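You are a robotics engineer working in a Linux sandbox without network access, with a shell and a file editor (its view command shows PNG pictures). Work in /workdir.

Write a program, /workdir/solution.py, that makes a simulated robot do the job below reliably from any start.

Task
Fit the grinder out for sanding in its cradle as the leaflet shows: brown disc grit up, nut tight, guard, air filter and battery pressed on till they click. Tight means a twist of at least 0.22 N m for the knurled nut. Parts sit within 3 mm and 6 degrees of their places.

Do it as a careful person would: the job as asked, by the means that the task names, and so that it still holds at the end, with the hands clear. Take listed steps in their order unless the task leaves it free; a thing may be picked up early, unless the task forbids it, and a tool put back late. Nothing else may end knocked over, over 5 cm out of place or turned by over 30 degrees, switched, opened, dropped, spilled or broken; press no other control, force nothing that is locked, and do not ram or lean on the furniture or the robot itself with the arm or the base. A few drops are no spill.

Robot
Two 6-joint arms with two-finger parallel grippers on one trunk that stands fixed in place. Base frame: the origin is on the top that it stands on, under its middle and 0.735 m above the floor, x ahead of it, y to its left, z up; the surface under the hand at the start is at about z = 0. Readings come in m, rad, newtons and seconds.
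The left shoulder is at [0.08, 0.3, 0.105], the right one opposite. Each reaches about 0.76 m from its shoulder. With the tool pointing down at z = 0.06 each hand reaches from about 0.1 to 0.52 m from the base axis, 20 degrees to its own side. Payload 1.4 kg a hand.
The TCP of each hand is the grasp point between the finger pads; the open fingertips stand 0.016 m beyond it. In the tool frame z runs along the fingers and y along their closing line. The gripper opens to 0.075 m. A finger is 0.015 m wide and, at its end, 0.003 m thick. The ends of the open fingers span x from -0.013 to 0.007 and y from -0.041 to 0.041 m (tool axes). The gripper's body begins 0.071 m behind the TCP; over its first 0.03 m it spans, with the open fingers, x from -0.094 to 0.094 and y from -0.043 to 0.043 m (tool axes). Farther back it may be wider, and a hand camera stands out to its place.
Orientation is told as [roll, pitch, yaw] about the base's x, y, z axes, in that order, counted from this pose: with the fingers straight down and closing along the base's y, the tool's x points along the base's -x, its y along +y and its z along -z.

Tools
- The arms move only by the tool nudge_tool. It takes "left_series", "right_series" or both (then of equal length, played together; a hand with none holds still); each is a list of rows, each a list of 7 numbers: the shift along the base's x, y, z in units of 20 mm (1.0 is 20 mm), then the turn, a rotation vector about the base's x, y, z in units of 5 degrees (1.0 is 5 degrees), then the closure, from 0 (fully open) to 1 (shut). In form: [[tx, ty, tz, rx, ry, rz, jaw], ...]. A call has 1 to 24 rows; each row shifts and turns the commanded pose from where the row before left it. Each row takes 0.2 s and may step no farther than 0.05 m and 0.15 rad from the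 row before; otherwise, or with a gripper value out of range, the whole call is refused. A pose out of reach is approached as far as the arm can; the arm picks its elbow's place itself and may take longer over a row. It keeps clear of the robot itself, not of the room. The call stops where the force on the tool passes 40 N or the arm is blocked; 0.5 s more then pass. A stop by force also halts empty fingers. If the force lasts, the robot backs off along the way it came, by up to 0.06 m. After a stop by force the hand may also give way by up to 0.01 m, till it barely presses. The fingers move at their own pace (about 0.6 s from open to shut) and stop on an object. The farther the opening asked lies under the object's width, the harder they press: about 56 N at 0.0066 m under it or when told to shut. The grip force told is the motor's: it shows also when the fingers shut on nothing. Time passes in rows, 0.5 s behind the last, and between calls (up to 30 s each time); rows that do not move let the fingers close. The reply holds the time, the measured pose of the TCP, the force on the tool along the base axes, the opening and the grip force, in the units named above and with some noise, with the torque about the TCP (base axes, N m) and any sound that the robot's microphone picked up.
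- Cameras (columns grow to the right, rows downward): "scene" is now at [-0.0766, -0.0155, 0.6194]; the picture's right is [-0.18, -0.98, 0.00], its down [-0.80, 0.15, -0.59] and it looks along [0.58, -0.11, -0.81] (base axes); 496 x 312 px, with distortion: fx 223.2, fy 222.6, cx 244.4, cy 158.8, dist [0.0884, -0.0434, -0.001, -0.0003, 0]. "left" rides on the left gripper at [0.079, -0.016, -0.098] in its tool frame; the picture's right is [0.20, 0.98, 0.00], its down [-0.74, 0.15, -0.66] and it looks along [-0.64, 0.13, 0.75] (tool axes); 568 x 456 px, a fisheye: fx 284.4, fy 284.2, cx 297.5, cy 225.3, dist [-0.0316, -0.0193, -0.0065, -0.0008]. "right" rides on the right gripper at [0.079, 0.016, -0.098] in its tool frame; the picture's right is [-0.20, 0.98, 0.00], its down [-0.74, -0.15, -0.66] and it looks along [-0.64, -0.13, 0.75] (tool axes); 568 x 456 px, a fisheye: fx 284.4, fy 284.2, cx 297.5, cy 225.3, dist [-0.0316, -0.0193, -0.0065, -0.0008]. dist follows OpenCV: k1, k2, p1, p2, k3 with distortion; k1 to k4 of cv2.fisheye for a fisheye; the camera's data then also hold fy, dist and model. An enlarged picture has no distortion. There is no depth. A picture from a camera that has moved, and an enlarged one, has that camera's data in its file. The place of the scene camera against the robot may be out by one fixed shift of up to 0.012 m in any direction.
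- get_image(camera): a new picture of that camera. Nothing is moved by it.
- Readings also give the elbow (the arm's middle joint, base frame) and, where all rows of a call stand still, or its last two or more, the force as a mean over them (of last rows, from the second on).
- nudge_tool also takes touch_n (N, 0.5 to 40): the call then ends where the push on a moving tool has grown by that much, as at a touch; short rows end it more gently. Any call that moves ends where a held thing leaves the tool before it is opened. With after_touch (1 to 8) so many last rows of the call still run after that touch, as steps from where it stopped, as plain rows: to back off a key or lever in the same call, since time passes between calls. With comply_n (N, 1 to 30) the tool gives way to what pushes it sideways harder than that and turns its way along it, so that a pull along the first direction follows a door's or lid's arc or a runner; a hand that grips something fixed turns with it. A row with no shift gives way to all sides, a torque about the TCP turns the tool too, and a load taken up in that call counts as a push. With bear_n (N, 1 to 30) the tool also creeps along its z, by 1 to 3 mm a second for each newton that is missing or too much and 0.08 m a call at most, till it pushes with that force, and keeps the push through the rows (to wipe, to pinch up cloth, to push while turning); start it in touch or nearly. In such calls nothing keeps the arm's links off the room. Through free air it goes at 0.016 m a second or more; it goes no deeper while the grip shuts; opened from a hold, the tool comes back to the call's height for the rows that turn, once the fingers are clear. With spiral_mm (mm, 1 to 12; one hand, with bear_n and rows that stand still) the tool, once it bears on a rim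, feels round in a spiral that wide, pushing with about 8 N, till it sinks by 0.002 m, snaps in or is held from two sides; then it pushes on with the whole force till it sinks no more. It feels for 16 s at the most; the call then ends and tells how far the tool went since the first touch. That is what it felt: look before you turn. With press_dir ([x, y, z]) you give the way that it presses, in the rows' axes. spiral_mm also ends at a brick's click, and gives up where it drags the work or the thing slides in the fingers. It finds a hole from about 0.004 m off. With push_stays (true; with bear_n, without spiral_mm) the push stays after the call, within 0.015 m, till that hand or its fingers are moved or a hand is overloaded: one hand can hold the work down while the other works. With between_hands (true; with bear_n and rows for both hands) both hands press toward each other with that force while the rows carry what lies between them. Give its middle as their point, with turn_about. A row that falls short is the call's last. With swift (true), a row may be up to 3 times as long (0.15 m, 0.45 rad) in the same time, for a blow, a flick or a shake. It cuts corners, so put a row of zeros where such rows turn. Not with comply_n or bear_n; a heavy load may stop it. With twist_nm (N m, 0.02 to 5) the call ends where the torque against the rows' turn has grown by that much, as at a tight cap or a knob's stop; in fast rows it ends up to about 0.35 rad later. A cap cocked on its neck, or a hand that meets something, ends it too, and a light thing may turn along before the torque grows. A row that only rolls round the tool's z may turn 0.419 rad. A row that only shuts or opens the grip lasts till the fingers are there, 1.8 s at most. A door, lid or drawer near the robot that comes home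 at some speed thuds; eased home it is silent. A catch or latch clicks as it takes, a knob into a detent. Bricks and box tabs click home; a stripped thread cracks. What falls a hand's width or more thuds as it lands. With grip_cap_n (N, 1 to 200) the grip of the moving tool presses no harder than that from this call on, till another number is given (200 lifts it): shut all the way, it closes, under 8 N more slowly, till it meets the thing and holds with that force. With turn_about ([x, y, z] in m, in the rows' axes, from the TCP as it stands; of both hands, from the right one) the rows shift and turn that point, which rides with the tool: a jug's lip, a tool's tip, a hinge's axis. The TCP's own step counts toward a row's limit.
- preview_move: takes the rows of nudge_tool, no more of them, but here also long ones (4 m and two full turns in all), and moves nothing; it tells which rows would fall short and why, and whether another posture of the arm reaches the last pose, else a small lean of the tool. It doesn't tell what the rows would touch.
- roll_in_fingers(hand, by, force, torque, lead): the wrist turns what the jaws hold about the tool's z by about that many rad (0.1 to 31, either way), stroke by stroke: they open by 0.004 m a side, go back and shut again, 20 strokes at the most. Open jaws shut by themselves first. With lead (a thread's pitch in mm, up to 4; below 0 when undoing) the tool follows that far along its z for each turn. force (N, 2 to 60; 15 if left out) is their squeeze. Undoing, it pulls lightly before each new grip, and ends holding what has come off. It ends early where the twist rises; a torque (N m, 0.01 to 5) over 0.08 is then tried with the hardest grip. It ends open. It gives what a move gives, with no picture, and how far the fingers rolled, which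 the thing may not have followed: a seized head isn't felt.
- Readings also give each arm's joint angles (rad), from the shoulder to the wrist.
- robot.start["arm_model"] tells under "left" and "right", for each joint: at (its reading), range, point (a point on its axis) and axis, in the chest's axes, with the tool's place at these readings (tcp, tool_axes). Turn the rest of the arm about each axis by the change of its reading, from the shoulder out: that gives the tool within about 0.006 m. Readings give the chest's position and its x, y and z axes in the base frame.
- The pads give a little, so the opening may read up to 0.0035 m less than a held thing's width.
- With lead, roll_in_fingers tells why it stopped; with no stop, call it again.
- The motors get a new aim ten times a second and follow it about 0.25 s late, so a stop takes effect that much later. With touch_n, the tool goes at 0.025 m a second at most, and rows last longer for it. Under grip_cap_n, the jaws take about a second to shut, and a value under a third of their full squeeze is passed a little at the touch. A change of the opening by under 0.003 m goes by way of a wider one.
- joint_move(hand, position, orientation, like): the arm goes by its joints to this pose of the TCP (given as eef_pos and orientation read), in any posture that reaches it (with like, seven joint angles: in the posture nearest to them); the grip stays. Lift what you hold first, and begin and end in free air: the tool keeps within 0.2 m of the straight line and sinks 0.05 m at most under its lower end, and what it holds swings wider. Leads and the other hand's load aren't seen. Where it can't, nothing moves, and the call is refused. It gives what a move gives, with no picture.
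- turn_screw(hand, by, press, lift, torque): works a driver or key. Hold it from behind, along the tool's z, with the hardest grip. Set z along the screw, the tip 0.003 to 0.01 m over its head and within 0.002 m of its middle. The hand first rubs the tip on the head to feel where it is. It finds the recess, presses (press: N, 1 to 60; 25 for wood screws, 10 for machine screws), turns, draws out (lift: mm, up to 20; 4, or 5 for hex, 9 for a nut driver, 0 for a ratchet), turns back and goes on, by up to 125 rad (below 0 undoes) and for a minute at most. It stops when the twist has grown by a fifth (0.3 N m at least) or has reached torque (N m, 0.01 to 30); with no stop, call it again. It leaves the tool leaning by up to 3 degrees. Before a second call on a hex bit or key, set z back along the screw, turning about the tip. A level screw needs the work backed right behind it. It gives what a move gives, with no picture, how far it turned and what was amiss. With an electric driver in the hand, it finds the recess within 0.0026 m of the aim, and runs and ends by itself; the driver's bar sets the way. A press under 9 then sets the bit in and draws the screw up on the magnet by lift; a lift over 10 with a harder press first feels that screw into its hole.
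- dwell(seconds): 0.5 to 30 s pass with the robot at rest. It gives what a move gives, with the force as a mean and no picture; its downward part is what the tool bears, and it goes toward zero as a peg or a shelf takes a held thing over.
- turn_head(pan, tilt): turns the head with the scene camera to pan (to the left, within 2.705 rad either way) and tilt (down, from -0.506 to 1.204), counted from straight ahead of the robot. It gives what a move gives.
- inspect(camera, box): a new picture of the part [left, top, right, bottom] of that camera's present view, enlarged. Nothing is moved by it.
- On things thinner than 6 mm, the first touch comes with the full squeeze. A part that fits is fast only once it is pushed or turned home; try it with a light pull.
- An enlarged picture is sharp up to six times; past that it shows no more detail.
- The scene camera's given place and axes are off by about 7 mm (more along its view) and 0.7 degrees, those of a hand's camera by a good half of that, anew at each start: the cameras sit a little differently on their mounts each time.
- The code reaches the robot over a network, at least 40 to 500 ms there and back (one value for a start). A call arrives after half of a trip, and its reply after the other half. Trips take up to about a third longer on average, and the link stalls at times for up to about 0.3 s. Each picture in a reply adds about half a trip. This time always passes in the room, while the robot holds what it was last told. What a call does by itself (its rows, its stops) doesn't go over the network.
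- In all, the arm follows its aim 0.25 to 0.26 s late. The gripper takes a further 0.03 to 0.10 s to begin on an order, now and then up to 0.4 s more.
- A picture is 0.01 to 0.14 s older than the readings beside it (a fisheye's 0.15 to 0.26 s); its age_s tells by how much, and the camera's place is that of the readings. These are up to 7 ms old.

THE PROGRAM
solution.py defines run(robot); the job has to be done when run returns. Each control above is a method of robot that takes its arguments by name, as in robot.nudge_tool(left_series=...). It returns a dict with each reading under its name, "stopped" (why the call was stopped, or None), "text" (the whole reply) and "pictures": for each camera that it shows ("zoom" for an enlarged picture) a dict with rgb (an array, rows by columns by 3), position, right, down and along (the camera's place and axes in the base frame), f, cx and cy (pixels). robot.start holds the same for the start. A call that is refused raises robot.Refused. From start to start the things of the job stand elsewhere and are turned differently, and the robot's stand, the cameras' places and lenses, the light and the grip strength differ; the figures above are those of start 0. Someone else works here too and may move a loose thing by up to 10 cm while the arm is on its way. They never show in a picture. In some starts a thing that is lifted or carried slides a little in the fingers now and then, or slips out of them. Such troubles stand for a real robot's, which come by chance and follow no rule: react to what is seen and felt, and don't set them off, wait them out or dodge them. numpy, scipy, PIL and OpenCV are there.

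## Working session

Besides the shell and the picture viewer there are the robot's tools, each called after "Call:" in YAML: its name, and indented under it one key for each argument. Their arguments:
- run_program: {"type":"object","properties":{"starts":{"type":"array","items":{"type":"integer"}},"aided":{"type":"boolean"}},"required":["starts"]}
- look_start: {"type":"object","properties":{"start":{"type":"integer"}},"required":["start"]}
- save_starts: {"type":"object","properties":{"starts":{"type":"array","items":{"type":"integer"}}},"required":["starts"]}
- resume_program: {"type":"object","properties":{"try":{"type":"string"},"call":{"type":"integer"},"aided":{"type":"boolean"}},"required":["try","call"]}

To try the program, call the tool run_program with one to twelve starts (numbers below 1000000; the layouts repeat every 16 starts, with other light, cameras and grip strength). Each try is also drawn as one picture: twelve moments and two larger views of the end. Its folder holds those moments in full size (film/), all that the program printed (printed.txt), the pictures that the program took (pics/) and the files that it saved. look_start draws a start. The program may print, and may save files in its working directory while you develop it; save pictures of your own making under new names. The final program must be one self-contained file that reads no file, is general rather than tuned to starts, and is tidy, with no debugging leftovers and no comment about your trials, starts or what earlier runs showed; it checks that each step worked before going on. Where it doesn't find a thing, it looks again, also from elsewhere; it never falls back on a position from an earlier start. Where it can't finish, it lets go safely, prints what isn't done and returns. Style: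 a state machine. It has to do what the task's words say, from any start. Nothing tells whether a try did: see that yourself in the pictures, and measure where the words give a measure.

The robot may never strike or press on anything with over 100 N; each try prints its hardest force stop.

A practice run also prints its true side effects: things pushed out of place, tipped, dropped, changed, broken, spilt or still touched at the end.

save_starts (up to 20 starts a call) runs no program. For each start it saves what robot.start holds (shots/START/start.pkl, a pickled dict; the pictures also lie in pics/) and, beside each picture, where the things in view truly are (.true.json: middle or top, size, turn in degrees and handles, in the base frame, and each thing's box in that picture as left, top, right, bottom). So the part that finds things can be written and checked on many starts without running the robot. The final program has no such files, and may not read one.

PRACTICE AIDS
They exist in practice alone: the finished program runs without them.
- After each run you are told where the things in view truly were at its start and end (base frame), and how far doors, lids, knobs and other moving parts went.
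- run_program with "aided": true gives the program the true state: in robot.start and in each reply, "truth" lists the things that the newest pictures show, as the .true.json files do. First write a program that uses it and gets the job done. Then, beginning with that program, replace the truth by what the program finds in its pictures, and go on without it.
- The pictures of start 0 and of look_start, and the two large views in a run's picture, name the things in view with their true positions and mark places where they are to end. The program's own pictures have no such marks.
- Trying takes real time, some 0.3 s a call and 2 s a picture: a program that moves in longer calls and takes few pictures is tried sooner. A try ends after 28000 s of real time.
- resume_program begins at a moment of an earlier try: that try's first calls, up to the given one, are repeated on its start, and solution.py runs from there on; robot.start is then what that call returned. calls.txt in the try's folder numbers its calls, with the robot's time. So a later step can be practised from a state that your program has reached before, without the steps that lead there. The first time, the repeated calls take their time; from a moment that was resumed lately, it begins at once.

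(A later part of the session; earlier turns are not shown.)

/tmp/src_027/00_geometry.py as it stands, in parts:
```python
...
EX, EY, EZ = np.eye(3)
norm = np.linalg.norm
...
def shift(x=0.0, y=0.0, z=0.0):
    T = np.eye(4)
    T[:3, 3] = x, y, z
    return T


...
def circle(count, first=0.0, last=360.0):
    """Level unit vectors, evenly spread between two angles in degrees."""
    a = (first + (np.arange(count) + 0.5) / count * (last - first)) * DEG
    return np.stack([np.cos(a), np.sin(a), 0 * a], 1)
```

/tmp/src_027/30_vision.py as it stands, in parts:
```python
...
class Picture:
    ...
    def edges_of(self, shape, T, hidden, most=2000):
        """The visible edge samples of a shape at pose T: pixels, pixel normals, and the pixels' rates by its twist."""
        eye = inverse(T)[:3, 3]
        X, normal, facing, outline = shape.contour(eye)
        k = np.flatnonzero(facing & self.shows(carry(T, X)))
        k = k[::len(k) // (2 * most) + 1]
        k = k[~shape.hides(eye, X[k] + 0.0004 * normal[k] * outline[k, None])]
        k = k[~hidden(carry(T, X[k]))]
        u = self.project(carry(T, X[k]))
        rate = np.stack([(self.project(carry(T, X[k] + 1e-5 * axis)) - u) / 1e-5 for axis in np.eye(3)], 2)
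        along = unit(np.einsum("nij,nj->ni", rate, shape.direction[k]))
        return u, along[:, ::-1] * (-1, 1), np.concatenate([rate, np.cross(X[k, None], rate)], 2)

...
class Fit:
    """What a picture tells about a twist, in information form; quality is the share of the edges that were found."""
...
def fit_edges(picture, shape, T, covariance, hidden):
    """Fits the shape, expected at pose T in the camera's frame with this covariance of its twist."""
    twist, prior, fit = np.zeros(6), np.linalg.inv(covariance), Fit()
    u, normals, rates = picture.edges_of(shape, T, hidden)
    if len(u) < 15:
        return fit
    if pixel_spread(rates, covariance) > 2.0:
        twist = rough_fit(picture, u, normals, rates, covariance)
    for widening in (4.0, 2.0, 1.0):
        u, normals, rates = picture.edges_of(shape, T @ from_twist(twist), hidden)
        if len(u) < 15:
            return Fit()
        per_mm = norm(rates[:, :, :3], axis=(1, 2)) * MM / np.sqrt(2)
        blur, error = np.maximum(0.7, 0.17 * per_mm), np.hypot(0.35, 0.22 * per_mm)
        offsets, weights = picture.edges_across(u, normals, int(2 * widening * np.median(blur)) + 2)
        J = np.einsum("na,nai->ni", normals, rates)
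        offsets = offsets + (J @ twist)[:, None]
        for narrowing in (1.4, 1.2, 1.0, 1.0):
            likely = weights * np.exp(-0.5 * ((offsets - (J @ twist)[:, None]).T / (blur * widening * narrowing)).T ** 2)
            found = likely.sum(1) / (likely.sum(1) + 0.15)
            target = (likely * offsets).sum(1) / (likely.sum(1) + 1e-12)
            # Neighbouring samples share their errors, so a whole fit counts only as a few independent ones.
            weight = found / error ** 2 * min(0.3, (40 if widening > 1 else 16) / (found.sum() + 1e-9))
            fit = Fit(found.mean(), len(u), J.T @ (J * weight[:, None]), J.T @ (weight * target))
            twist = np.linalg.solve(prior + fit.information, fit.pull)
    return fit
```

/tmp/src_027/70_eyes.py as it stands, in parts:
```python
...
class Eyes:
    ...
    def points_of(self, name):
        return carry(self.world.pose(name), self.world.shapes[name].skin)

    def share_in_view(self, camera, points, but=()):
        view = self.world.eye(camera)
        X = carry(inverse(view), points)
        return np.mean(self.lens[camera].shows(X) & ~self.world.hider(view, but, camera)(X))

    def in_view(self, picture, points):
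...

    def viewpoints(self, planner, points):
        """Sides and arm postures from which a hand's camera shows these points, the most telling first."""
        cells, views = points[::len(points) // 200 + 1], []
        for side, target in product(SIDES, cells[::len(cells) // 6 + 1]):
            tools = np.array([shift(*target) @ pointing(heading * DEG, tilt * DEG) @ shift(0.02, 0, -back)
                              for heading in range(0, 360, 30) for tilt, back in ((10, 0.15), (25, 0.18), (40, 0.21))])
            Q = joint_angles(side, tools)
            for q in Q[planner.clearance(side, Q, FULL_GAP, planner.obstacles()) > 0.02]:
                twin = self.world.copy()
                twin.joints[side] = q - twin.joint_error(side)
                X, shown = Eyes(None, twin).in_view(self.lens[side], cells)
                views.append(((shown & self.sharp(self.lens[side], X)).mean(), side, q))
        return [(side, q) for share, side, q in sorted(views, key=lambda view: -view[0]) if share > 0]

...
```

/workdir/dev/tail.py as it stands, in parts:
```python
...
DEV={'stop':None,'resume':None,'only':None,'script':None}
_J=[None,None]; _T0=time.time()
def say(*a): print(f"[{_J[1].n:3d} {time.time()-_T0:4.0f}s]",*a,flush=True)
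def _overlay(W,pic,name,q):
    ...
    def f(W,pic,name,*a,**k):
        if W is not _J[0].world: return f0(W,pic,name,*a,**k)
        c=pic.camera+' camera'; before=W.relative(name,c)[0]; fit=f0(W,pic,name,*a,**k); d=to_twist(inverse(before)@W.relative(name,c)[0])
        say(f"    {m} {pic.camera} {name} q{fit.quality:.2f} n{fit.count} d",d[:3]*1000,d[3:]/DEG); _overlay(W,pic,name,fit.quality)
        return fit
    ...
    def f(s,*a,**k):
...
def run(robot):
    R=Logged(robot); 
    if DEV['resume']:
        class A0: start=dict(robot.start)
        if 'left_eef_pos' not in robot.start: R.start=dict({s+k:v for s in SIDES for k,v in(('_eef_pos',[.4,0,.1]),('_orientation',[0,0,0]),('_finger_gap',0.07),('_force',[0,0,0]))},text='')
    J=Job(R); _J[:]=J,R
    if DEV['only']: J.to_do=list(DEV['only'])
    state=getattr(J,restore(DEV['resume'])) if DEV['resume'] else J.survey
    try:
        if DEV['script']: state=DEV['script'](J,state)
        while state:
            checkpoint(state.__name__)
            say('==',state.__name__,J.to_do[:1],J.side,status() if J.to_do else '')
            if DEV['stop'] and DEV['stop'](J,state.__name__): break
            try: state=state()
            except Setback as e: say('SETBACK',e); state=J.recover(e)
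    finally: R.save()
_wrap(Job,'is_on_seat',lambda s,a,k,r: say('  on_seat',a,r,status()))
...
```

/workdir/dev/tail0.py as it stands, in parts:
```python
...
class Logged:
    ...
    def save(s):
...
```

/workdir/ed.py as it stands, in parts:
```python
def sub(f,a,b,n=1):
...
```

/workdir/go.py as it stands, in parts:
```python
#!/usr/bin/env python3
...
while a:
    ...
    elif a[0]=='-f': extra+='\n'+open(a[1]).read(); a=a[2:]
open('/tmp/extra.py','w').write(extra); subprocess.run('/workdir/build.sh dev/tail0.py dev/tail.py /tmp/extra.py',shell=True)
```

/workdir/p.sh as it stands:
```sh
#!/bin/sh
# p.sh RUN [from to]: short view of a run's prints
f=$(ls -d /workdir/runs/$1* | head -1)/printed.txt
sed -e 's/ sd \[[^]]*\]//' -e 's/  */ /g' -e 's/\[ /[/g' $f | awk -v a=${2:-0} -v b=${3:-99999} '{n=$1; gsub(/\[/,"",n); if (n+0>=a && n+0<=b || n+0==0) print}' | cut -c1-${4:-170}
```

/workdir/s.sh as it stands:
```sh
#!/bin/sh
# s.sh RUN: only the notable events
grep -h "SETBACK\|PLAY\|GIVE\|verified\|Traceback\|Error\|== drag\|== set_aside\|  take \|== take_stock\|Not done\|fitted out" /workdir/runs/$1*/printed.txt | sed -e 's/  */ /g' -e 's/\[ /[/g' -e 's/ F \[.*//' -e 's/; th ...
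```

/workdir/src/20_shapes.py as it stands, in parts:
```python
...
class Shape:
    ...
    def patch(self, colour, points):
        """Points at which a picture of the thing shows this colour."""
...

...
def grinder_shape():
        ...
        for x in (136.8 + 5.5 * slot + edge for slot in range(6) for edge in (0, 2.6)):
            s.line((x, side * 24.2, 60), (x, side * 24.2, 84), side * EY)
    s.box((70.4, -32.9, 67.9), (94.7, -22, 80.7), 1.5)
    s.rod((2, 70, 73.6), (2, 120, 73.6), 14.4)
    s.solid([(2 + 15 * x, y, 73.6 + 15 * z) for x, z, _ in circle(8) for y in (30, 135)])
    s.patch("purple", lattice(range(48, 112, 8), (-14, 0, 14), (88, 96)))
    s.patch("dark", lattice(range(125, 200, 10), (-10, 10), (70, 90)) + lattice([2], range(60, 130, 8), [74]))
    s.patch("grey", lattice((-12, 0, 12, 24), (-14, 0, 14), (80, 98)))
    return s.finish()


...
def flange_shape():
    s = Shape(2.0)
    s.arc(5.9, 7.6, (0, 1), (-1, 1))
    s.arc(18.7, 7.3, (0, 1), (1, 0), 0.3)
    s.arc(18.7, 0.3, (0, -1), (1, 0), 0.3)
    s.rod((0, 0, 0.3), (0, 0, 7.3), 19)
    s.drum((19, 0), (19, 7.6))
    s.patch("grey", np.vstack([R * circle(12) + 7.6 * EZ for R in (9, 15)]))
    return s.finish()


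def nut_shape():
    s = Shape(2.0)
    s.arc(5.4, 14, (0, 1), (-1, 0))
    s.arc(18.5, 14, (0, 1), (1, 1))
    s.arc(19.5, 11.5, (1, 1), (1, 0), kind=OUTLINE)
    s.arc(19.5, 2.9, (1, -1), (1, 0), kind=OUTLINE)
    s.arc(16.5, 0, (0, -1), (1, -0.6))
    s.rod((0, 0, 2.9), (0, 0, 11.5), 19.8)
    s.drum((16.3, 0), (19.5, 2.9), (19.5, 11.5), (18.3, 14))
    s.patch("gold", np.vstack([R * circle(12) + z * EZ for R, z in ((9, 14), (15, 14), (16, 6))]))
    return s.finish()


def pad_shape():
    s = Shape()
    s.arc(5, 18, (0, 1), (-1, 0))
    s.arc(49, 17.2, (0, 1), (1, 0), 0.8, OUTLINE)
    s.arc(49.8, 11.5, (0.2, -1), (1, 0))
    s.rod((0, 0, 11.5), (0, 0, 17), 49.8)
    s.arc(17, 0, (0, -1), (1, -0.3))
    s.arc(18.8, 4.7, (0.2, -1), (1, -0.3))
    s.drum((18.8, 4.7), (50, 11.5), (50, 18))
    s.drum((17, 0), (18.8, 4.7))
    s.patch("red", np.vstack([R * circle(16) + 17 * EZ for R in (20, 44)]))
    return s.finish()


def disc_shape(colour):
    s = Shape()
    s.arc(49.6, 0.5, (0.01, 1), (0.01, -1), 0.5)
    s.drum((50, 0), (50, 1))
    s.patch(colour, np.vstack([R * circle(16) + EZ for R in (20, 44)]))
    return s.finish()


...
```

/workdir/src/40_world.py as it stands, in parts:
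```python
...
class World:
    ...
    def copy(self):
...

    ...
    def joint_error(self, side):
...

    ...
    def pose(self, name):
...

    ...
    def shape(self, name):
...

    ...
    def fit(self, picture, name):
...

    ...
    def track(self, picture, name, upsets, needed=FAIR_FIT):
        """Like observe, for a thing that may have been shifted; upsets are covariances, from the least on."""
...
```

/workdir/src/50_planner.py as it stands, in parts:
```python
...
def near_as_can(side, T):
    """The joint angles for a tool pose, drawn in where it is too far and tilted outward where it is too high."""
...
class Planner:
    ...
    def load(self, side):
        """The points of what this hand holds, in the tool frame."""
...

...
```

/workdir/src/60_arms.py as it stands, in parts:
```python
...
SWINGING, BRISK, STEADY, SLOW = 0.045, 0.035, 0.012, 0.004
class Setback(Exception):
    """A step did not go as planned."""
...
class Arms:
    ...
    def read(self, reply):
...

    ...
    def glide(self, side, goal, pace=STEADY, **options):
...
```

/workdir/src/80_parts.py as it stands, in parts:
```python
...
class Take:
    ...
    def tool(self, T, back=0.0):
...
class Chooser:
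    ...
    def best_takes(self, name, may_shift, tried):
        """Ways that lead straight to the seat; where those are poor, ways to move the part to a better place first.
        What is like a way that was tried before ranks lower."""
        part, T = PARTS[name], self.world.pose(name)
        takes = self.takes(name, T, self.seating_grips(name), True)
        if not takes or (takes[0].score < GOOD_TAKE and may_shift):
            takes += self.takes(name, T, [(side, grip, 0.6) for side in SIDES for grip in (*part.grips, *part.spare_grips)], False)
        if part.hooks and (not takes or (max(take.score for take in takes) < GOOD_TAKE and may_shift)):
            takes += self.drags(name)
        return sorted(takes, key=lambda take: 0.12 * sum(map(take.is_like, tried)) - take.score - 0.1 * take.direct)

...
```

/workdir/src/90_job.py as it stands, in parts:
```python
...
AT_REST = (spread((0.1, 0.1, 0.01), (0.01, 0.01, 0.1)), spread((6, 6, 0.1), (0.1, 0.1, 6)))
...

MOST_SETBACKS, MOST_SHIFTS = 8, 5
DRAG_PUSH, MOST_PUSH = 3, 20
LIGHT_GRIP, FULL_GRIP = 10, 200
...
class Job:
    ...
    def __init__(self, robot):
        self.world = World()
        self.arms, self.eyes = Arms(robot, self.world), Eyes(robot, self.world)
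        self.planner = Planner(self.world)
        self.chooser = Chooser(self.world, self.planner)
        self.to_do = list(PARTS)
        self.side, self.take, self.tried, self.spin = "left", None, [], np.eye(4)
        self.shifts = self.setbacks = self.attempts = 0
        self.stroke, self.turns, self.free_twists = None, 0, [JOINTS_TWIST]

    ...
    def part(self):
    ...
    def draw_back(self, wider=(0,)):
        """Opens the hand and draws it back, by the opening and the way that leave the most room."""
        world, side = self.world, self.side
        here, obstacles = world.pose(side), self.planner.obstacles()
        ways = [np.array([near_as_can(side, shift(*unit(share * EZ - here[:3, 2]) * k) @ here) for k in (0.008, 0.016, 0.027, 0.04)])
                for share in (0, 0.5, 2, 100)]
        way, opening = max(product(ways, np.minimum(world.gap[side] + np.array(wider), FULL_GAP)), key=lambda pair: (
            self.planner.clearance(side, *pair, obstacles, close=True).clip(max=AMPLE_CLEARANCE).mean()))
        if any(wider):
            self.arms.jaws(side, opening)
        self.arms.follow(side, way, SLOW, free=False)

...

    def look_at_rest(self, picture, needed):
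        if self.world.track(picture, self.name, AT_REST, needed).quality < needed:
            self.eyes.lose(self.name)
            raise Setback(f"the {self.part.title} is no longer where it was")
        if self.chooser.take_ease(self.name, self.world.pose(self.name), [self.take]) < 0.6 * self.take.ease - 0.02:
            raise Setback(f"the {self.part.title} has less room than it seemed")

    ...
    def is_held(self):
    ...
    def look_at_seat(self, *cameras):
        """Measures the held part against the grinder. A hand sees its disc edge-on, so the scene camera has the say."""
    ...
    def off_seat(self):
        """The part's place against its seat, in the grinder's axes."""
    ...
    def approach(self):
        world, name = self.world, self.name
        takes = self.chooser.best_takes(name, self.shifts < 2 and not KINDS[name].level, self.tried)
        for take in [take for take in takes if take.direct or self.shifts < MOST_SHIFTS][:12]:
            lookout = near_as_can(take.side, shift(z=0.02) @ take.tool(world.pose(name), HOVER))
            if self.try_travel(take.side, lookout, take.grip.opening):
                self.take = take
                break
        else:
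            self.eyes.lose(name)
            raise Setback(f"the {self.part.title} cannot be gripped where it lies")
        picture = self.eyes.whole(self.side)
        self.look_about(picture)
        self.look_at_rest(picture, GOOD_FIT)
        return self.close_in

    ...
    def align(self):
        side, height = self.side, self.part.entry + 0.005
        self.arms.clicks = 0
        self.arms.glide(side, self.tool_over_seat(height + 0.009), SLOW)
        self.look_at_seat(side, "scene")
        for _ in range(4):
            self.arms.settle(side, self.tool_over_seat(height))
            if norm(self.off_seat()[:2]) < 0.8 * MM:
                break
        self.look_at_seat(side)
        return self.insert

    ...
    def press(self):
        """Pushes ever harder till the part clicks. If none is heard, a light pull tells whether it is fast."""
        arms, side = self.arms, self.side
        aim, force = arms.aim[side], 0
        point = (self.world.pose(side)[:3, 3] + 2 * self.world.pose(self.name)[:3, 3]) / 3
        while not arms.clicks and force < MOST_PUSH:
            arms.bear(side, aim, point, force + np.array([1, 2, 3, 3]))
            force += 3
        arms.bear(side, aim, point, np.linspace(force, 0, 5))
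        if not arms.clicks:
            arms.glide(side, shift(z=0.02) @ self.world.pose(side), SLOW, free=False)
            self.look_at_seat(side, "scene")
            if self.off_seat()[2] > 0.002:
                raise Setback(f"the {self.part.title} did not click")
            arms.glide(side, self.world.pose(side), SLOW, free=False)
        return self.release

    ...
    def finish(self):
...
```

```bash
cd /workdir; nproc; free -g | head -2; cat dev/L.py | head -30; python3 - <<'E'
import pickle,glob
for r in ('032','031','030','027'):
    log=pickle.load(open(glob.glob(f'runs/{r}*')[0]+'/log.pkl','rb'))
    for i,(n,kw,d) in enumerate(log):
        t=[l for l in d.get('text','').split('\n') if 'heard' in l]
        if t: print(r,i,n,t)
E
```

```text
2
               total        used        free      shared  buff/cache   available
Mem:               3           0           2           0           0           3
import glob,pickle,time,json,os,sys
for _f in sorted(glob.glob('/workdir/src/*.py')): exec(compile(open(_f).read(),_f,'exec'))
np.set_printoptions(precision=4,suppress=True,linewidth=190)
def loadrun(run,start): return pickle.load(open(glob.glob(f'/workdir/runs/{run:03d}_start{start}*/log.pkl')[0],'rb'))
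def sheet(ims,cols,out='/tmp/a.png',scale=1):
    h=max(i.shape[0] for i in ims);w=max(i.shape[1] for i in ims);r=(len(ims)+cols-1)//cols
    M=np.zeros((h*r,w*cols,3),np.uint8)
    for k,i in enumerate(ims): M[k//cols*h:k//cols*h+i.shape[0],k%cols*w:k%cols*w+i.shape[1]]=i
    if scale!=1: M=cv2.resize(M,None,fx=scale,fy=scale,interpolation=cv2.INTER_AREA)
    cv2.imwrite(out,M[...,::-1])
032 50 nudge_tool ['heard: snap']
032 248 nudge_tool ['heard: snap']
032 293 nudge_tool ['heard: pop']
032 314 nudge_tool ['heard: snap']
031 73 nudge_tool ['heard: snap']
031 291 nudge_tool ['heard: snap']
031 324 nudge_tool ['heard: snap']
030 37 nudge_tool ['heard: snap']
030 65 nudge_tool ['heard: thud']
030 245 nudge_tool ['heard: snap']
030 277 nudge_tool ['heard: snap']
027 55 nudge_tool ['heard: snap']
027 313 nudge_tool ['heard: snap']
027 347 nudge_tool ['heard: snap']
```

```bash
cd /workdir; ./p.sh 032 0 999 170 | grep -n "battery" | grep -v "observe" | sed -n 1,60p | cut -d: -f2- | grep -v "track" | head -40; sed -n 1,95p src/20_shapes.py | grep -n "def \|self\.[a-z]* =" 
```

```text
[253 748s] == find ['battery'] right TRUE [515. -236. 50.] z0 tilt 0 yaw 176.0 gap 70.4 F [1. -0.1 -1.6]
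[253 748s] == approach ['battery'] right TRUE [515. -236. 50.] z0 tilt 0 yaw 176.0 gap 70.4 F [1. -0.1 -1.6]
[255 754s] == close_in ['battery'] right TRUE [515. -236. 50.] z0 tilt 0 yaw 176.0 gap 75.3 F [-0.6 -0.5 3.2]
[259 762s] == grasp ['battery'] right TRUE [515. -236. 50.] z0 tilt 0 yaw 176.0 gap 75.3 F [-0.7 -1.8 3.4]
[260 763s] == lift ['battery'] right TRUE [516. -236. 50.] z0 tilt 0 yaw 176.0 gap 61.7 F [-0.9 0. 5. ]
[262 768s] == carry ['battery'] right TRUE [499. -239. 76.] z23 tilt 6 yaw 176.0 gap 61.7 F [0.7 -1.2 -7.8]
[265 779s] == align ['battery'] right off [5.2 10. 99.7] lean 2.8 yaw -2.9 TRUE [366. -155. 177.] z125 tilt 3 yaw -93.0 gap 61.7 F [1. 0.4 0.3]
[273 816s] == insert ['battery'] right off [-0.1 -0.5 76.5] lean 0.2 yaw 0.3 TRUE [357. -150. 154.] z103 tilt 1 yaw -90.0 gap 61.7 F [6.1 -1.1 3.1]
[280 857s] == press ['battery'] right off [0.4 0.5 1.5] lean 0.6 yaw -0.4 TRUE [359. -152. 79.] z28 tilt 0 yaw -90.0 gap 61.7 F [2.6 -2.8 5.1]
[291 915s] SETBACK the battery did not click
Setback: the battery did not click.
[291 915s] == take_stock ['battery'] right off [1. 0.3 2.1] lean 0.5 yaw -0.7 TRUE [359. -154. 83.] z33 tilt 1 yaw -90.0 gap 61.7 F [-2.7 2.8 -15.4]
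[293 938s] == carry ['battery'] right off [-5. 4.4 72.7] lean 1.9 yaw 1.0 TRUE [364. -151. 153.] z99 tilt 8 yaw -89.0 gap 61.7 F [-3. 3.5 -13.1]
[296 947s] == align ['battery'] right off [2.1 -9.8 115.2] lean 9.2 yaw -0.6 TRUE [350. -152. 191.] z138 tilt 9 yaw -90.0 gap 61.7 F [0.3 -1. -7.5]
[305 989s] == insert ['battery'] right off [-1.1 0.4 77.5] lean 0.5 yaw 0.4 TRUE [359. -157. 155.] z104 tilt 1 yaw -89.0 gap 61.7 F [4.2 0.2 -0.5]
[312 1032s] == press ['battery'] right off [0.5 1.6 1.1] lean 0.2 yaw 0.1 TRUE [360. -159. 79.] z29 tilt 0 yaw -90.0 gap 61.7 F [2.1 -1.5 3.4]
[315 1050s] == release ['battery'] right off [0.5 1. 0. ] lean 0.4 yaw 0.1 TRUE [359. -159. 78.] z28 tilt 0 yaw -90.0 gap 61.7 F [1.3 -0.8 4.4]
[317 1058s] == verify ['battery'] right off [0.5 1. 0. ] lean 0.4 yaw 0.1 TRUE [360. -159. 78.] z28 tilt 0 yaw -90.0 gap 75.2 F [0.2 1.3 -2.1]
11:    def __init__(self, step=3.0):
12:        self.step, self.samples, self.solids, self.patches = step, [], [], []
14:    def _edge(self, P, direction, first, second, radius, kind):
20:    def line(self, A, B, first, second=None, radius=0.0, kind=CREASE):
25:    def arc(self, R, z, first, second=None, radius=0.0, kind=CREASE, span=(0, 360), at=(0, 0, 0), axes=np.eye(3)):
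32:    def rod(self, A, B, R, side=(0, 0, 0)):
37:    def solid(self, points):
40:    def drum(self, *levels, at=(0, 0, 0)):
44:    def block(self, low, high):
47:    def box(self, corner, opposite, radius=0.0, kind=CREASE, skip=()):
60:    def patch(self, colour, points):
64:    def finish(self):
66:        self.P, self.direction, self.first, self.second = np.split(A[:, :12], 4, axis=1)
67:        self.radius, self.kind = A[:, 12:13], A[:, 13]
69:        self.planes, self.starts = np.vstack(faces), np.cumsum([0] + [len(f) for f in faces[:-1]])
71:        self.low, self.high = corners.min(0), corners.max(0)
72:        self.middle, self.reach = (self.low + self.high) / 2, norm(self.high - self.low) / 2
74:        self.skin = points[np.unique((points / 0.008).round(), axis=0, return_index=True)[1]]
77:    def with_part(self, part, T):
84:    def contour(self, eye):
89:        rounded, outward = self.kind == ROUND, (normal * mean).sum(1) >= 0
```

```bash
cd /workdir; python3 - <<'E'
import pickle,glob,numpy as np
np.set_printoptions(precision=1,suppress=True)
log=pickle.load(open(glob.glob('runs/032*')[0]+'/log.pkl','rb'))
for i in list(range(273,294))+list(range(305,316)):
    n,kw,d=log[i]
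    tr={t['name']:t for t in d.get('truth') or []}
    b=tr.get('battery pack'); g=tr.get('cordless grinder')
    print(i,n,len(kw.get('right_series',[])),np.array(d.get('right_eef_pos',[0,0,0]))*1000,d.get('right_force'),[l for l in d.get('text','').split('\n') if 'heard' in l], b and (b['centre'],b['foot_top_z']), g and g['centre'])
E
sed -n 60,84p src/20_shapes.py
```

```text
273 inspect 0 [0 0 0] None [] ([0.357, -0.15, 0.154], [0.103, 0.204]) [0.41, -0.006, 0.096]
274 nudge_tool 12 [ 358.5 -158.2  178.7] [4.3, -0.7, 0.0] [] ([0.359, -0.151, 0.134], [0.084, 0.185]) [0.41, -0.006, 0.096]
275 inspect 0 [0 0 0] None [] ([0.359, -0.151, 0.134], [0.084, 0.184]) [0.41, -0.006, 0.096]
276 inspect 0 [0 0 0] None [] ([0.359, -0.151, 0.134], [0.084, 0.184]) [0.41, -0.006, 0.096]
277 nudge_tool 24 [ 359.1 -158.6  129.5] [5.4, 0.2, -1.0] [] ([0.359, -0.151, 0.085], [0.035, 0.135]) [0.41, -0.006, 0.096]
278 nudge_tool 7 [ 358.6 -158.2  122.5] [2.6, -2.8, 5.1] [] ([0.359, -0.152, 0.079], [0.029, 0.13]) [0.41, -0.006, 0.096]
279 inspect 0 [0 0 0] None [] ([0.359, -0.152, 0.079], [0.029, 0.13]) [0.41, -0.006, 0.096]
280 inspect 0 [0 0 0] None [] ([0.359, -0.152, 0.079], [0.028, 0.129]) [0.41, -0.007, 0.096]
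281 nudge_tool 4 [ 358.4 -158.   121. ] [0.2, -1.9, 6.6] [] ([0.359, -0.152, 0.078], [0.028, 0.129]) [0.41, -0.007, 0.096]
282 nudge_tool 4 [ 358.6 -158.3  120.4] [2.7, -1.9, 12.5] [] ([0.359, -0.152, 0.078], [0.028, 0.129]) [0.41, -0.007, 0.096]
283 nudge_tool 4 [ 358.8 -159.5  119.7] [3.0, -2.7, 15.8] [] ([0.359, -0.152, 0.078], [0.028, 0.129]) [0.41, -0.007, 0.096]
284 nudge_tool 4 [ 359.  -159.8  118.7] [2.1, -1.0, 19.4] [] ([0.359, -0.152, 0.078], [0.028, 0.129]) [0.411, -0.007, 0.096]
285 nudge_tool 4 [ 359.1 -160.2  117.7] [-0.6, -2.0, 22.1] [] ([0.359, -0.152, 0.078], [0.028, 0.129]) [0.411, -0.007, 0.096]
286 nudge_tool 4 [ 357.4 -160.2  113.9] [-0.1, -2.7, 24.1] [] ([0.359, -0.152, 0.078], [0.028, 0.129]) [0.411, -0.007, 0.096]
287 nudge_tool 4 [ 357.9 -160.5  112. ] [-0.1, -2.0, 28.4] [] ([0.359, -0.152, 0.078], [0.028, 0.128]) [0.411, -0.007, 0.096]
288 nudge_tool 5 [ 358.7 -157.7  121.6] [0.5, -2.4, 3.6] [] ([0.359, -0.152, 0.078], [0.028, 0.128]) [0.411, -0.007, 0.096]
289 nudge_tool 12 [ 358.5 -160.1  127.7] [-2.7, 2.8, -15.4] [] ([0.359, -0.154, 0.083], [0.032, 0.133]) [0.41, -0.008, 0.098]
290 inspect 0 [0 0 0] None [] ([0.359, -0.154, 0.083], [0.033, 0.134]) [0.41, -0.008, 0.098]
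291 inspect 0 [0 0 0] None [] ([0.359, -0.154, 0.083], [0.033, 0.134]) [0.41, -0.008, 0.098]
292 inspect 0 [0 0 0] None [] ([0.359, -0.154, 0.083], [0.033, 0.134]) [0.41, -0.009, 0.098]
293 nudge_tool 19 [ 364.4 -153.4  197.9] [-3.0, 3.5, -13.1] ['heard: pop'] ([0.364, -0.151, 0.153], [0.099, 0.207]) [0.413, -0.01, 0.104]
305 get_image 0 [0 0 0] None [] ([0.359, -0.157, 0.155], [0.104, 0.205]) [0.41, -0.013, 0.096]
306 nudge_tool 12 [ 359.9 -167.3  178.4] [4.5, -1.4, 0.0] [] ([0.36, -0.159, 0.135], [0.085, 0.185]) [0.41, -0.013, 0.096]
307 inspect 0 [0 0 0] None [] ([0.36, -0.159, 0.135], [0.084, 0.185]) [0.41, -0.013, 0.096]
308 inspect 0 [0 0 0] None [] ([0.36, -0.159, 0.134], [0.084, 0.185]) [0.41, -0.013, 0.096]
309 nudge_tool 24 [ 361.  -168.   127.5] [0.3, 1.0, -0.5] [] ([0.36, -0.159, 0.085], [0.035, 0.135]) [0.41, -0.013, 0.096]
310 nudge_tool 5 [ 360.8 -168.1  121.8] [2.1, -1.5, 3.4] [] ([0.36, -0.159, 0.079], [0.029, 0.13]) [0.41, -0.013, 0.096]
311 inspect 0 [0 0 0] None [] ([0.36, -0.159, 0.079], [0.029, 0.13]) [0.41, -0.013, 0.096]
312 inspect 0 [0 0 0] None [] ([0.36, -0.159, 0.079], [0.029, 0.13]) [0.41, -0.013, 0.096]
313 nudge_tool 4 [ 360.9 -168.6  121. ] [-0.8, 0.7, 5.3] [] ([0.36, -0.159, 0.079], [0.029, 0.129]) [0.41, -0.013, 0.096]
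314 nudge_tool 4 [ 360.4 -168.9  119.4] [3.4, -1.2, 10.0] ['heard: snap'] ([0.359, -0.159, 0.078], [0.028, 0.128]) [0.41, -0.013, 0.096]
315 nudge_tool 5 [ 360.4 -168.2  120.8] [1.3, -0.8, 4.4] [] ([0.359, -0.159, 0.078], [0.028, 0.128]) [0.41, -0.013, 0.096]
    def patch(self, colour, points):
        """Points at which a picture of the thing shows this colour."""
        self.patches.append((colour, np.array(points, float) * MM))

    def finish(self):
        A = np.vstack(self.samples or [np.zeros((0, 14))])
        self.P, self.direction, self.first, self.second = np.split(A[:, :12], 4, axis=1)
        self.radius, self.kind = A[:, 12:13], A[:, 13]
        faces = [np.unique(ConvexHull(points).equations.round(6), axis=0) for points in self.solids]
        self.planes, self.starts = np.vstack(faces), np.cumsum([0] + [len(f) for f in faces[:-1]])
        corners = np.vstack(self.solids)
        self.low, self.high = corners.min(0), corners.max(0)
        self.middle, self.reach = (self.low + self.high) / 2, norm(self.high - self.low) / 2
        points = np.vstack([corners, self.P])
        self.skin = points[np.unique((points / 0.008).round(), axis=0, return_index=True)[1]]
        return self

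    def with_part(self, part, T):
        """This shape together with another that is fixed on it at pose T."""
        whole, A = Shape(), np.vstack(part.samples)
        A[:, :12] = np.hstack([carry(T, part.P), *(v @ T[:3, :3].T for v in (part.direction, part.first, part.second))])
        whole.samples, whole.solids = [*self.samples, A], self.solids + [carry(T, points) for points in part.solids]
        return whole.finish()

    def contour(self, eye):
```

```bash
cd /workdir; cat > /tmp/e.py <<'E'
from ed import sub
# round things: no yaw information
sub('20_shapes.py','''    def finish(self):
        A = np.vstack''','''    def finish(self, is_round=False):
        self.is_round = is_round
        A = np.vstack''')
for tail in ('''    s.patch("grey", np.vstack([R * circle(12) + 7.6 * EZ for R in (9, 15)]))
''','''    s.patch("gold", np.vstack([R * circle(12) + z * EZ for R, z in ((9, 14), (15, 14), (16, 6))]))
''','''    s.patch("red", np.vstack([R * circle(16) + 17 * EZ for R in (20, 44)]))
''','''    s.patch(colour, np.vstack([R * circle(16) + EZ for R in (20, 44)]))
'''):
    sub('20_shapes.py',tail+'    return s.finish()',tail+'    return s.finish(is_round=True)')
sub('30_vision.py','''        return u, along[:, ::-1] * (-1, 1), np.concatenate([rate, np.cross(X[k, None], rate)], 2)''',
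'''        turning = np.cross(X[k, None], rate) * (1, 1, not shape.is_round)
        return u, along[:, ::-1] * (-1, 1), np.concatenate([rate, turning], 2)''')
sub('30_vision.py','''    if len(u) < 15:
        return fit
''','''    expected = len(u)
    if expected < 15:
        return fit
''')
sub('30_vision.py','''        if len(u) < 15:
            return Fit()
''','''        if len(u) < 15:
            return Fit(count=expected)
''')
sub('30_vision.py','''            fit = Fit(found.mean(), len(u), J.T''','''            fit = Fit(found.sum() / max(len(u), 0.75 * expected), len(u), J.T''')
sub('90_job.py','''                for share in (0, 0.5, 2, 100)]''','''                for share in ((0, 0.5, 2, 100) if abs(here[2, 1]) < 0.5 else (0,))]''')
sub('90_job.py','''            arms.glide(side, shift(z=0.02) @ self.world.pose(side), SLOW, free=False)
            self.look_at_seat(side, "scene")
            if self.off_seat()[2] > 0.002:
                raise Setback(f"the {self.part.title} did not click")
            arms.glide(side, self.world.pose(side), SLOW, free=False)
''','''            seated = self.world.pose(side)
            arms.glide(side, shift(z=PULL) @ seated, SLOW, free=False)
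            self.look_at_seat(side, "scene")
            if self.off_seat()[2] > PULL / 3:
                raise Setback(f"the {self.part.title} did not click")
            arms.glide(side, seated, SLOW, free=False)
''')
sub('90_job.py','DRAG_PUSH, MOST_PUSH = 3, 20','DRAG_PUSH, MOST_PUSH, PULL = 3, 20, 0.015')
sub('90_job.py','MOST_SETBACKS, MOST_SHIFTS = 8, 5','MOST_SETBACKS, MOST_SHIFTS = 12, 5')
sub('90_job.py','''        self.attempts = 0
        return self.lift''','''        self.attempts = arms.clicks = 0
        return self.lift''')
sub('90_job.py','''        self.arms.clicks = 0
        self.arms.glide(side, self.tool_over''','''        self.arms.glide(side, self.tool_over''')
sub('90_job.py','''        world, side = self.world, self.side
        if self.holder == side and self.is_held():''','''        world, side = self.world, self.side
        if self.holder == side and self.part.clicks and self.arms.clicks and norm(self.off_seat()) < 0.01:
            return self.release
        if self.holder == side and self.is_held():''')
# visibility of the part on the way in
sub('90_job.py','''        if self.world.track(picture, self.name, AT_REST, needed).quality < needed:
            self.eyes.lose''','''        fit = self.world.track(picture, self.name, AT_REST, needed)
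        if fit.count and fit.quality < needed:
            self.eyes.lose''')
sub('90_job.py','''        for take in [take for take in takes if take.direct or self.shifts < MOST_SHIFTS][:12]:
            lookout''','''        takes = [take for take in takes if take.direct or self.shifts < MOST_SHIFTS][:16]
        for take in sorted(takes, key=lambda take: -take.score - 0.6 * min(self.share_shown(take), 0.4)):
            lookout''')
sub('90_job.py','''    def look_at_rest(self, picture, needed):''','''    def share_shown(self, take):
        """How much of the part the hand's camera will show on the way in."""
        joints = near_as_can(take.side, take.tool(self.world.pose(self.name), 0.028))
        return self.eyes.as_if(take.side, joints).share_in_view(take.side, self.eyes.points_of(self.name), (self.name, take.side))

    def look_at_rest(self, picture, needed):''')
sub('80_parts.py','''        return sorted(takes, key=lambda take: 0.12 * sum(map(take.is_like, tried)) - take.score - 0.1 * take.direct)''',
'''        takes = [replace(take, score=take.score + 0.1 * take.direct - 0.12 * sum(map(take.is_like, tried))) for take in takes]
        return sorted(takes, key=lambda take: -take.score)''')
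sub('70_eyes.py','''                twin = self.world.copy()
                twin.joints[side] = q - twin.joint_error(side)
                X, shown = Eyes(None, twin).in_view(self.lens[side], cells)''','''                X, shown = self.as_if(side, q).in_view(self.lens[side], cells)''')
sub('70_eyes.py','''    def viewpoints(self, planner, points):''','''    def as_if(self, side, joints):
        """These eyes in a world in which the arm has other joint angles."""
        twin = copy.copy(self)
        twin.world = self.world.copy()
        twin.world.joints[side] = joints - self.world.joint_error(side)
        return twin

    def viewpoints(self, planner, points):''')
E
PYTHONPATH=. python3 /tmp/e.py && ./go.py -c "DEV['skip']=1; DEV['setbacks']=6; DEV['turns']=0.3"
```

```text
(no output)
```

Call:
run_program:
  starts: [9,10]
  aided: true

```text
start 9: the program ran to its end; ended at 911 s after 346 calls; force stops 0; side effects: none; picture: runs/033_start9/film.png
truly, at the start (base frame, m): steel flange middle [0.44, 0.08, 0.004], turned 91.0 degrees; red backing pad middle [0.28, 0.24, 0.069], turned -90.0 degrees; brown sanding disc middle [0.42, 0.24, 0.061], turned -90.0 degrees; black guard middle [0.198, -0.321, 0.027], turned -17.0 degrees; knurled nut middle [0.433, -0.199, 0.007], turned -1.0 degrees; orange air filter middle [0.325, -0.329, 0.022], turned 101.0 degrees; battery pack middle [0.259, -0.05, 0.05], turned 61.0 degrees; blue sanding disc middle [0.36, 0.37, 0.061], turned -90.0 degrees; cordless grinder middle [0.411, -0.006, 0.096], turned -90.0 degrees; torch middle [0.67, 0.44, 0.022], turned -102.0 degrees; lid middle [0.67, -0.47, 0.153], turned -80.0 degrees; penetrating oil can middle [0.67, -0.47, 0.081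], turned -80.0 degrees; leaflet middle [0.646, -0.03, 0.133], turned -93.0 degrees
truly, at the end (base frame, m): red backing pad middle [0.358, 0.09, 0.143], turned -90.0 degrees; brown sanding disc middle [0.357, 0.09, 0.153], turned -134.0 degrees; black guard middle [0.359, 0.078, 0.132], turned -89.0 degrees; knurled nut middle [0.358, 0.09, 0.168], turned -106.0 degrees; orange air filter middle [0.359, -0.062, 0.08], turned -90.0 degrees; battery pack middle [0.36, -0.152, 0.078], turned -91.0 degrees; blue sanding disc middle [0.36, 0.37, 0.061], turned -90.0 degrees; lid middle [0.67, -0.47, 0.153], turned -80.0 degrees; penetrating oil can middle [0.67, -0.47, 0.081], turned -80.0 degrees
0.5  0.1 74.9] sd [0.1 0.4 0.4] lean 0.4 yaw 0.4 TRUE [ 359. -151.  151.] z100 tilt 1 yaw -90.0 gap 43.6 F [4.5 2.8 1.7]
[329  980s]     track right grinder q0.61 n184 d [0.5 2.  0.3] [0.  0.3 0.1]
[329  981s]     track right battery q0.48 n242 d [-0. -0.  0.] [-0.  0. -0.]
[330  983s]     track scene grinder q0.76 n243 d [-1.  -0.7 -0.1] [ 0.2 -0.   0.1]
[330  983s]     track scene battery q0.69 n101 d [ 0.7  2.  -1.9] [ 0.1 -0.5 -0.6]
[330  983s]   seat  off [ 0.9  0.7 58.9] sd [0.4 1.3 1.6] lean 0.9 yaw -0.6 TRUE [ 359. -151.  136.] z85 tilt 0 yaw -90.0 gap 43.6 F [3.8 4.  0. ]
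[333  998s]     track right grinder q0.59 n181 d [0.4 2.  0. ] [ 0.1 -0.  -0.2]
[333  998s]     track right battery q0.56 n208 d [-0.1 -3.1  1.9] [-0.5  0.1 -0.1]
[334 1001s]     track scene grinder q0.76 n252 d [ 0.1 -0.1  0.1] [ 0.1 -0.   0.1]
[334 1002s]     track scene battery q0.69 n58 d [-1.5  1.1 -1.3] [-0.1  0.6  2. ]
[334 1002s]   seat  off [-1.4  0.7 13. ] sd [0.8 1.  1.4] lean 1.4 yaw 2.0 TRUE [ 360. -152.   89.] z38 tilt 1 yaw -90.0 gap 43.6 F [2.3 4.3 5.5]
[336 1012s]     track right grinder q0.59 n184 d [-1.4  0.1  0.8] [0.1 0.1 0.1]
[336 1012s]     track right battery q0.49 n214 d [ 0.7 -1.6  1.4] [-0.2 -0.4 -0.4]
[337 1015s]     track scene grinder q0.78 n257 d [ 0.1 -0.1  0.1] [ 0. -0.  0.]
[337 1015s]     track scene battery q0.73 n36 d [-0.   0.5  0.2] [ 0. -0. -0.]
[337 1015s]   seat  off [-0.1 -0.8  4.2] sd [0.2 0.5 0.3] lean 0.2 yaw 0.3 TRUE [ 360. -152.   79.] z29 tilt 0 yaw -91.0 gap 43.6 F [4.5 2.6 1.5]
[337 1015s] == press ['battery'] right  off [-0.1 -0.8  4.2] sd [0.2 0.5 0.3] lean 0.2 yaw 0.3 TRUE [ 360. -152.   79.] z29 tilt 0 yaw -91.0 gap 43.6 F [4.5 2.6 1.5]
[340 1026s]   PLAY None ['heard: snap']
[341 1029s] == release ['battery'] right  off [-0.5  0.1  2.9] sd [0.7 0.9 0.7] lean 0.3 yaw 0.2 TRUE [ 360. -152.   78.] z28 tilt 0 yaw -91.0 gap 43.5 F [2.9 0.1 0.1]
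[344 1034s] == verify ['battery'] right  off [-0.5  0.1  2.9] sd [0.7 0.9 0.7] lean 0.3 yaw 0.2 TRUE [ 360. -152.   78.] z28 tilt 0 yaw -91.0 gap 57.9 F [-2.9 -2.3 -3.6]
[346 1037s]     track scene grinder q0.79 n274 d [ 0.1 -0.1  0.1] [ 0. -0.  0.]
[346 1037s]     track scene battery q0.79 n165 d [0.9 0.  0.8] [-0.6 -0.1 -1.1]
[346 1037s]   on_seat ('scene', 0.028) True  off [0.8 0.  0.8] sd [0.3 0.5 0.8] lean 0.6 yaw -1.1 TRUE [ 360. -152.   78.] z28 tilt 0 yaw -91.0 gap 57.9 F [-0.6  0.7 -3.5]
[346 1037s]   verified
[346 1038s] == finish [] right 
The grinder is fitted out for sanding.

start 10: the program ran to its end; ended at 718 s after 279 calls; force stops 0; side effects: none; picture: runs/033_start10/film.png
truly, at the start (base frame, m): steel flange middle [0.16, 0.165, 0.004], turned -163.0 degrees; red backing pad middle [0.28, 0.34, 0.069], turned -90.0 degrees; brown sanding disc middle [0.42, 0.34, 0.061], turned -90.0 degrees; black guard middle [0.084, -0.142, 0.027], turned -138.0 degrees; knurled nut middle [0.453, 0.198, 0.007], turned 120.0 degrees; orange air filter middle [0.262, -0.087, 0.022], turned -127.0 degrees; battery pack middle [0.43, -0.123, 0.05], turned 140.0 degrees; blue sanding disc middle [0.36, 0.47, 0.061], turned -90.0 degrees; cordless grinder middle [0.411, 0.094, 0.096], turned -90.0 degrees; lid middle [0.67, -0.37, 0.153], turned -80.0 degrees; penetrating oil can middle [0.67, -0.37, 0.081], turned -80.0 degrees; torch middle [0.67, 0.54, 0.022], turned -102.0 degrees; leaflet middle [0.643, 0.0, 0.133], turned -89.0 degrees
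truly, at the end (base frame, m): steel flange middle [0.358, 0.19, 0.13], turned 41.0 degrees; red backing pad middle [0.358, 0.19, 0.143], turned -88.0 degrees; brown sanding disc middle [0.358, 0.19, 0.153], turned -120.0 degrees; black guard middle [0.359, 0.179, 0.132], turned -89.0 degrees; knurled nut middle [0.358, 0.19, 0.168], turned 33.0 degrees; orange air filter middle [0.359, 0.038, 0.08], turned -90.0 degrees; battery pack middle [0.36, -0.051, 0.078], turned -89.0 degrees; blue sanding disc middle [0.36, 0.47, 0.061], turned -90.0 degrees; lid middle [0.67, -0.37, 0.153], turned -80.0 degrees
] right  off [ 0.8 -0.6 75.5] sd [0.3 0.3 0.4] lean 0.4 yaw -0.3 TRUE [359. -51. 151.] z101 tilt 0 yaw -90.0 gap 61.8 F [7.9 2.8 0.8]
[261  792s]     track right grinder q0.75 n66 d [-0.1  2.  -0.6] [-0.1  0.1 -0.2]
[261  792s]     track right battery q0.77 n139 d [0.2 0.  0. ] [ 0.  -0.1  0. ]
[262  794s]     track scene grinder q0.78 n204 d [-0.  -0.2  0.1] [ 0.  0. -0.]
[262  794s]     track scene battery q0.77 n183 d [-0.9  1.7 -3.1] [ 1.1  0.  -1.5]
[262  794s]   seat  off [ 0.8  2.1 61.1] sd [0.2 1.  1. ] lean 1.7 yaw -1.2 TRUE [359. -51. 139.] z88 tilt 1 yaw -90.0 gap 61.8 F [5.4 3.4 0.7]
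[265  811s]     track right grinder q0.61 n115 d [ 0.4  0.8 -1.3] [ 0.  -0.1 -0. ]
[265  811s]     track right battery q0.77 n139 d [ 1.5 -1.5  3.1] [-1.  -0.5  1.6]
[266  814s]     track scene grinder q0.72 n216 d [ 0.  -0.1  0.1] [ 0. -0.  0.]
[266  814s]     track scene battery q0.77 n128 d [ 1.4  5.  -5.7] [ 2.9 -0.5 -2.5]
[266  814s]   seat  off [2.6 5.1 3.4] sd [0.3 1.  1.2] lean 2.5 yaw -1.7 TRUE [360. -51.  84.] z34 tilt 1 yaw -89.0 gap 61.8 F [1.9 2.1 2.1]
[268  825s]     track right grinder q0.56 n101 d [-0.9 -1.7  1.2] [-0.4  0.2 -0. ]
[268  826s]     track right battery q0.75 n139 d [-0.9 -4.4  6. ] [-2.8  0.4  2.4]
[269  829s]     track scene grinder q0.72 n217 d [0.1 0.1 0.1] [ 0.  -0.   0.1]
[269  829s]     track scene battery q0.77 n131 d [ 1.7  2.7 -4.2] [ 1.5 -0.1 -2.4]
[269  829s]   seat  off [2.3 3.3 4.7] sd [0.3 1.  1.1] lean 0.7 yaw -1.1 TRUE [361. -51.  84.] z33 tilt 2 yaw -89.0 gap 61.8 F [6.5 4.7 1.4]
[269  829s] == press ['battery'] right  off [2.3 3.3 4.7] sd [0.3 1.  1.1] lean 0.7 yaw -1.1 TRUE [361. -51.  84.] z33 tilt 2 yaw -89.0 gap 61.8 F [6.5 4.7 1.4]
[273  843s]   PLAY None ['heard: snap']
[274  846s] == release ['battery'] right  off [ 2.3  3.5 -1.1] sd [1.  1.5 1.3] lean 0.6 yaw -1.4 TRUE [361. -52.  79.] z28 tilt 2 yaw -89.0 gap 61.8 F [ 1.7  1.9 -5.5]
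[277  852s] == verify ['battery'] right  off [ 2.3  3.5 -1.1] sd [1.  1.5 1.3] lean 0.6 yaw -1.4 TRUE [360. -51.  78.] z28 tilt 0 yaw -89.0 gap 75.0 F [-7.  -1.4 -4.6]
[279  856s]     track scene grinder q0.75 n228 d [ 0.1 -0.1  0.1] [0. 0. 0.]
[279  856s]     track scene battery q0.72 n183 d [0.8 0.7 1.2] [ 0.  -0.2  0.1]
[279  856s]   on_seat ('scene', 0.028) True  off [0.8 0.6 1.2] sd [0.3 0.5 0.9] lean 0.2 yaw 0.1 TRUE [360. -51.  78.] z28 tilt 0 yaw -89.0 gap 75.0 F [ 0.8  1.3 -3.7]
[279  856s]   verified
[279  856s] == finish [] right 
The grinder is fitted out for sanding.
```

```bash
cd /workdir; ls runs | tail -3; ./s.sh 033; ./s.sh 034
```

```text
032_start8
033_start10
033_start9
[22 72s] take left shift 0.21 miss [-1.2 1.1 1.4]
[25 82s] == set_aside ['guard'] left TRUE [85. -142. 78.] z50 tilt 1 yaw -138.0 gap 3.0
[40 142s] take left direct 1.12 miss [0.6 0.8 2.1]
[65 233s] verified
[72 255s] take left direct 0.60 miss [1.3 -0.2 -1. ]
[95 345s] verified
[101 363s] take left direct 0.44 miss [0.5 -0.4 -0.6]
[127 445s] verified
[133 462s] take left direct 0.39 miss [0.5 0.8 -0.3]
[156 521s] verified
[163 553s] take left shift 0.31 miss [0.2 0.6 2.5]
[163 553s] == drag ['nut'] left TRUE [453. 198. 7.] z0 tilt 0 yaw 120.0 gap 0.2
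[170 572s] SETBACK the knurled nut has less room than it seemed
[170 572s] == take_stock ['nut'] left TRUE [471. 240. 7.] z0 tilt 0 yaw 118.0 gap 55.7
[177 584s] take left direct 0.94 miss [-1.1 -0.6 0.4]
[215 671s] take right direct 0.85 miss [0.7 -0.3 2.7]
[239 735s] verified
[246 752s] take right direct 0.47 miss [-0.3 0.7 1.9]
[279 856s] verified
The grinder is fitted out for sanding.
[22 76s] take right shift 0.43 miss [-0.2 -0.2 1.9]
[25 85s] == set_aside ['guard'] right TRUE [204. -319. 80.] z48 tilt 4 yaw -25.0 gap 3.6
[38 135s] take right direct 0.90 miss [-1.4 0.2 2.5]
[67 236s] verified
[72 284s] SETBACK the steel flange is no longer where it was
[72 284s] == take_stock ['flange'] right TRUE [440. 80. 4.] z0 tilt 0 yaw 91.0 gap 0.0
[86 360s] take right shift -0.15 miss [1.2 0.3 -4. ]
[86 360s] == drag ['flange'] right TRUE [440. 80. 4.] z0 tilt 0 yaw 91.0 gap 0.0
[97 399s] take right direct 1.10 miss [3.9 2.9 -3.4]
[125 497s] verified
[131 509s] take left direct 0.65 miss [-0.3 -0.5 -0.1]
[159 558s] verified
[168 575s] take left direct 0.31 miss [-0.1 -0.2 0.5]
[193 627s] verified
[200 641s] take right direct 1.27 miss [-1. 0. 0.1]
[243 744s] take right direct 0.84 miss [0.3 0.1 4.3]
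[269 813s] verified
[277 829s] take right shift 0.75 miss [-0.4 -0.2 3.5]
[280 835s] == set_aside ['battery'] right TRUE [241. -77. 87.] z35 tilt 3 yaw 61.0 gap 61.7
[293 872s] take right direct 0.65 miss [-0.1 0.4 2.2]
[317 951s] SETBACK the battery does not go on
[317 951s] == take_stock ['battery'] right off [-6. 6.1 79.1] lean 2.6 yaw -0.3 TRUE [364. -147. 156.] z104 tilt 3 yaw -90.0 gap 43.6
[346 1037s] verified
The grinder is fitted out for sanding.grep: /workdir/runs/034*/printed.txt: No such file or directory
```

```bash
cd /workdir; python3 - <<'E'
s=open('dev/tail.py').read()
s=s.replace('''def say(*a): print(f"[{_J[1].n:3d} {time.time()-_T0:4.0f}s]",*a,flush=True)''','''_LOG=open('dev.txt','w')
def say(*a): print(f"[{_J[1].n:3d} {time.time()-_T0:4.0f}s]",*a,flush=True,file=_LOG)''')
s=s.replace("    finally: R.save()","    except Exception: say('Traceback',traceback.format_exc()); raise\n    finally: R.save()")
open('dev/tail.py','w').write(s)
E
cat > f.sh <<'E'
#!/bin/sh
# f.sh RUN[_startS]: the log file
d=$(ls -d /workdir/runs/$1 /workdir/runs/${1}_start* 2>/dev/null | head -1); [ -f $d/dev.txt ] && echo $d/dev.txt || echo $d/printed.txt
E
chmod +x f.sh
sed -i 's|^f=.*|f=$(/workdir/f.sh $1)|' p.sh
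sed -i 's|/workdir/runs/$1\*/printed.txt|$(/workdir/f.sh $1)|' s.sh
cat > b.sh <<'E'
#!/bin/sh
# b.sh RUN: setbacks etc. of all starts of a batch
for d in $(ls -d /workdir/runs/$1_start* | sort -V); do n=$(basename $d); echo "--- $n: $(tail -1 $(/workdir/f.sh $n) | cut -c1-60)"; /workdir/s.sh $n 125 | grep -v "verified\|take_stock\| take \|fitted out"; done
E
chmod +x b.sh; ./b.sh 033; sed -n 1,12p dev/C.py; ./go.py -c "DEV['skip']=1; DEV['setbacks']=6; DEV['turns']=0.3"
```

```text
--- 033_start9: The grinder is fitted out for sanding.
[25 85s] == set_aside ['guard'] right TRUE [204. -319. 80.] z48 tilt 4 yaw -25.0 gap 3.6
[72 284s] SETBACK the steel flange is no longer where it was
[86 360s] == drag ['flange'] right TRUE [440. 80. 4.] z0 tilt 0 yaw 91.0 gap 0.0
[280 835s] == set_aside ['battery'] right TRUE [241. -77. 87.] z35 tilt 3 yaw 61.0 gap 61.7
[317 951s] SETBACK the battery does not go on
--- 033_start10: The grinder is fitted out for sanding.
[25 82s] == set_aside ['guard'] left TRUE [85. -142. 78.] z50 tilt 1 yaw -138.0 gap 3.0
[163 553s] == drag ['nut'] left TRUE [453. 198. 7.] z0 tilt 0 yaw 120.0 gap 0.2
[170 572s] SETBACK the knurled nut has less room than it seemed
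exec(open('/workdir/dev/D.py').read())
import gzip
class _FakeRobot:
    start=dict({s+k:v for s in SIDES for k,v in(('_eef_pos',[.4,0.3*SIDES[s],.1]),('_orientation',[0,0,0]),('_finger_gap',0.07),('_force',[0,0,0]))},text='')
def cp(run,call):
    f=glob.glob(f'/workdir/runs/{run}*/cp/{call:03d}.gz')[0]; d=pickle.load(gzip.open(f))
    J=Job(_FakeRobot()); W=J.world; W.__dict__.update(d['world'])
    W.shapes={n:KINDS[n].shape if n in KINDS else cradle_shape() if n=='cradle' else leaflet_shape(d['leaf']) if n=='leaflet' else stand_shape() for n in d['shapes']}
    if d.get('gr'): g=Shape(); g.samples,g.solids=d['gr']; W.shapes['grinder']=g.finish()
    J.arms.__dict__.update(d['arms']); J.eyes.unseen=d['unseen']; J.eyes.lens={c:Picture(c,p) for c,p in d['lens'].items()}
    J.__dict__.update(d['job']); J.truth=d['truth']
    if d['take']: J.take=Take(**dict(d['take'],grip=Grip(**d['take']['grip'])))
```

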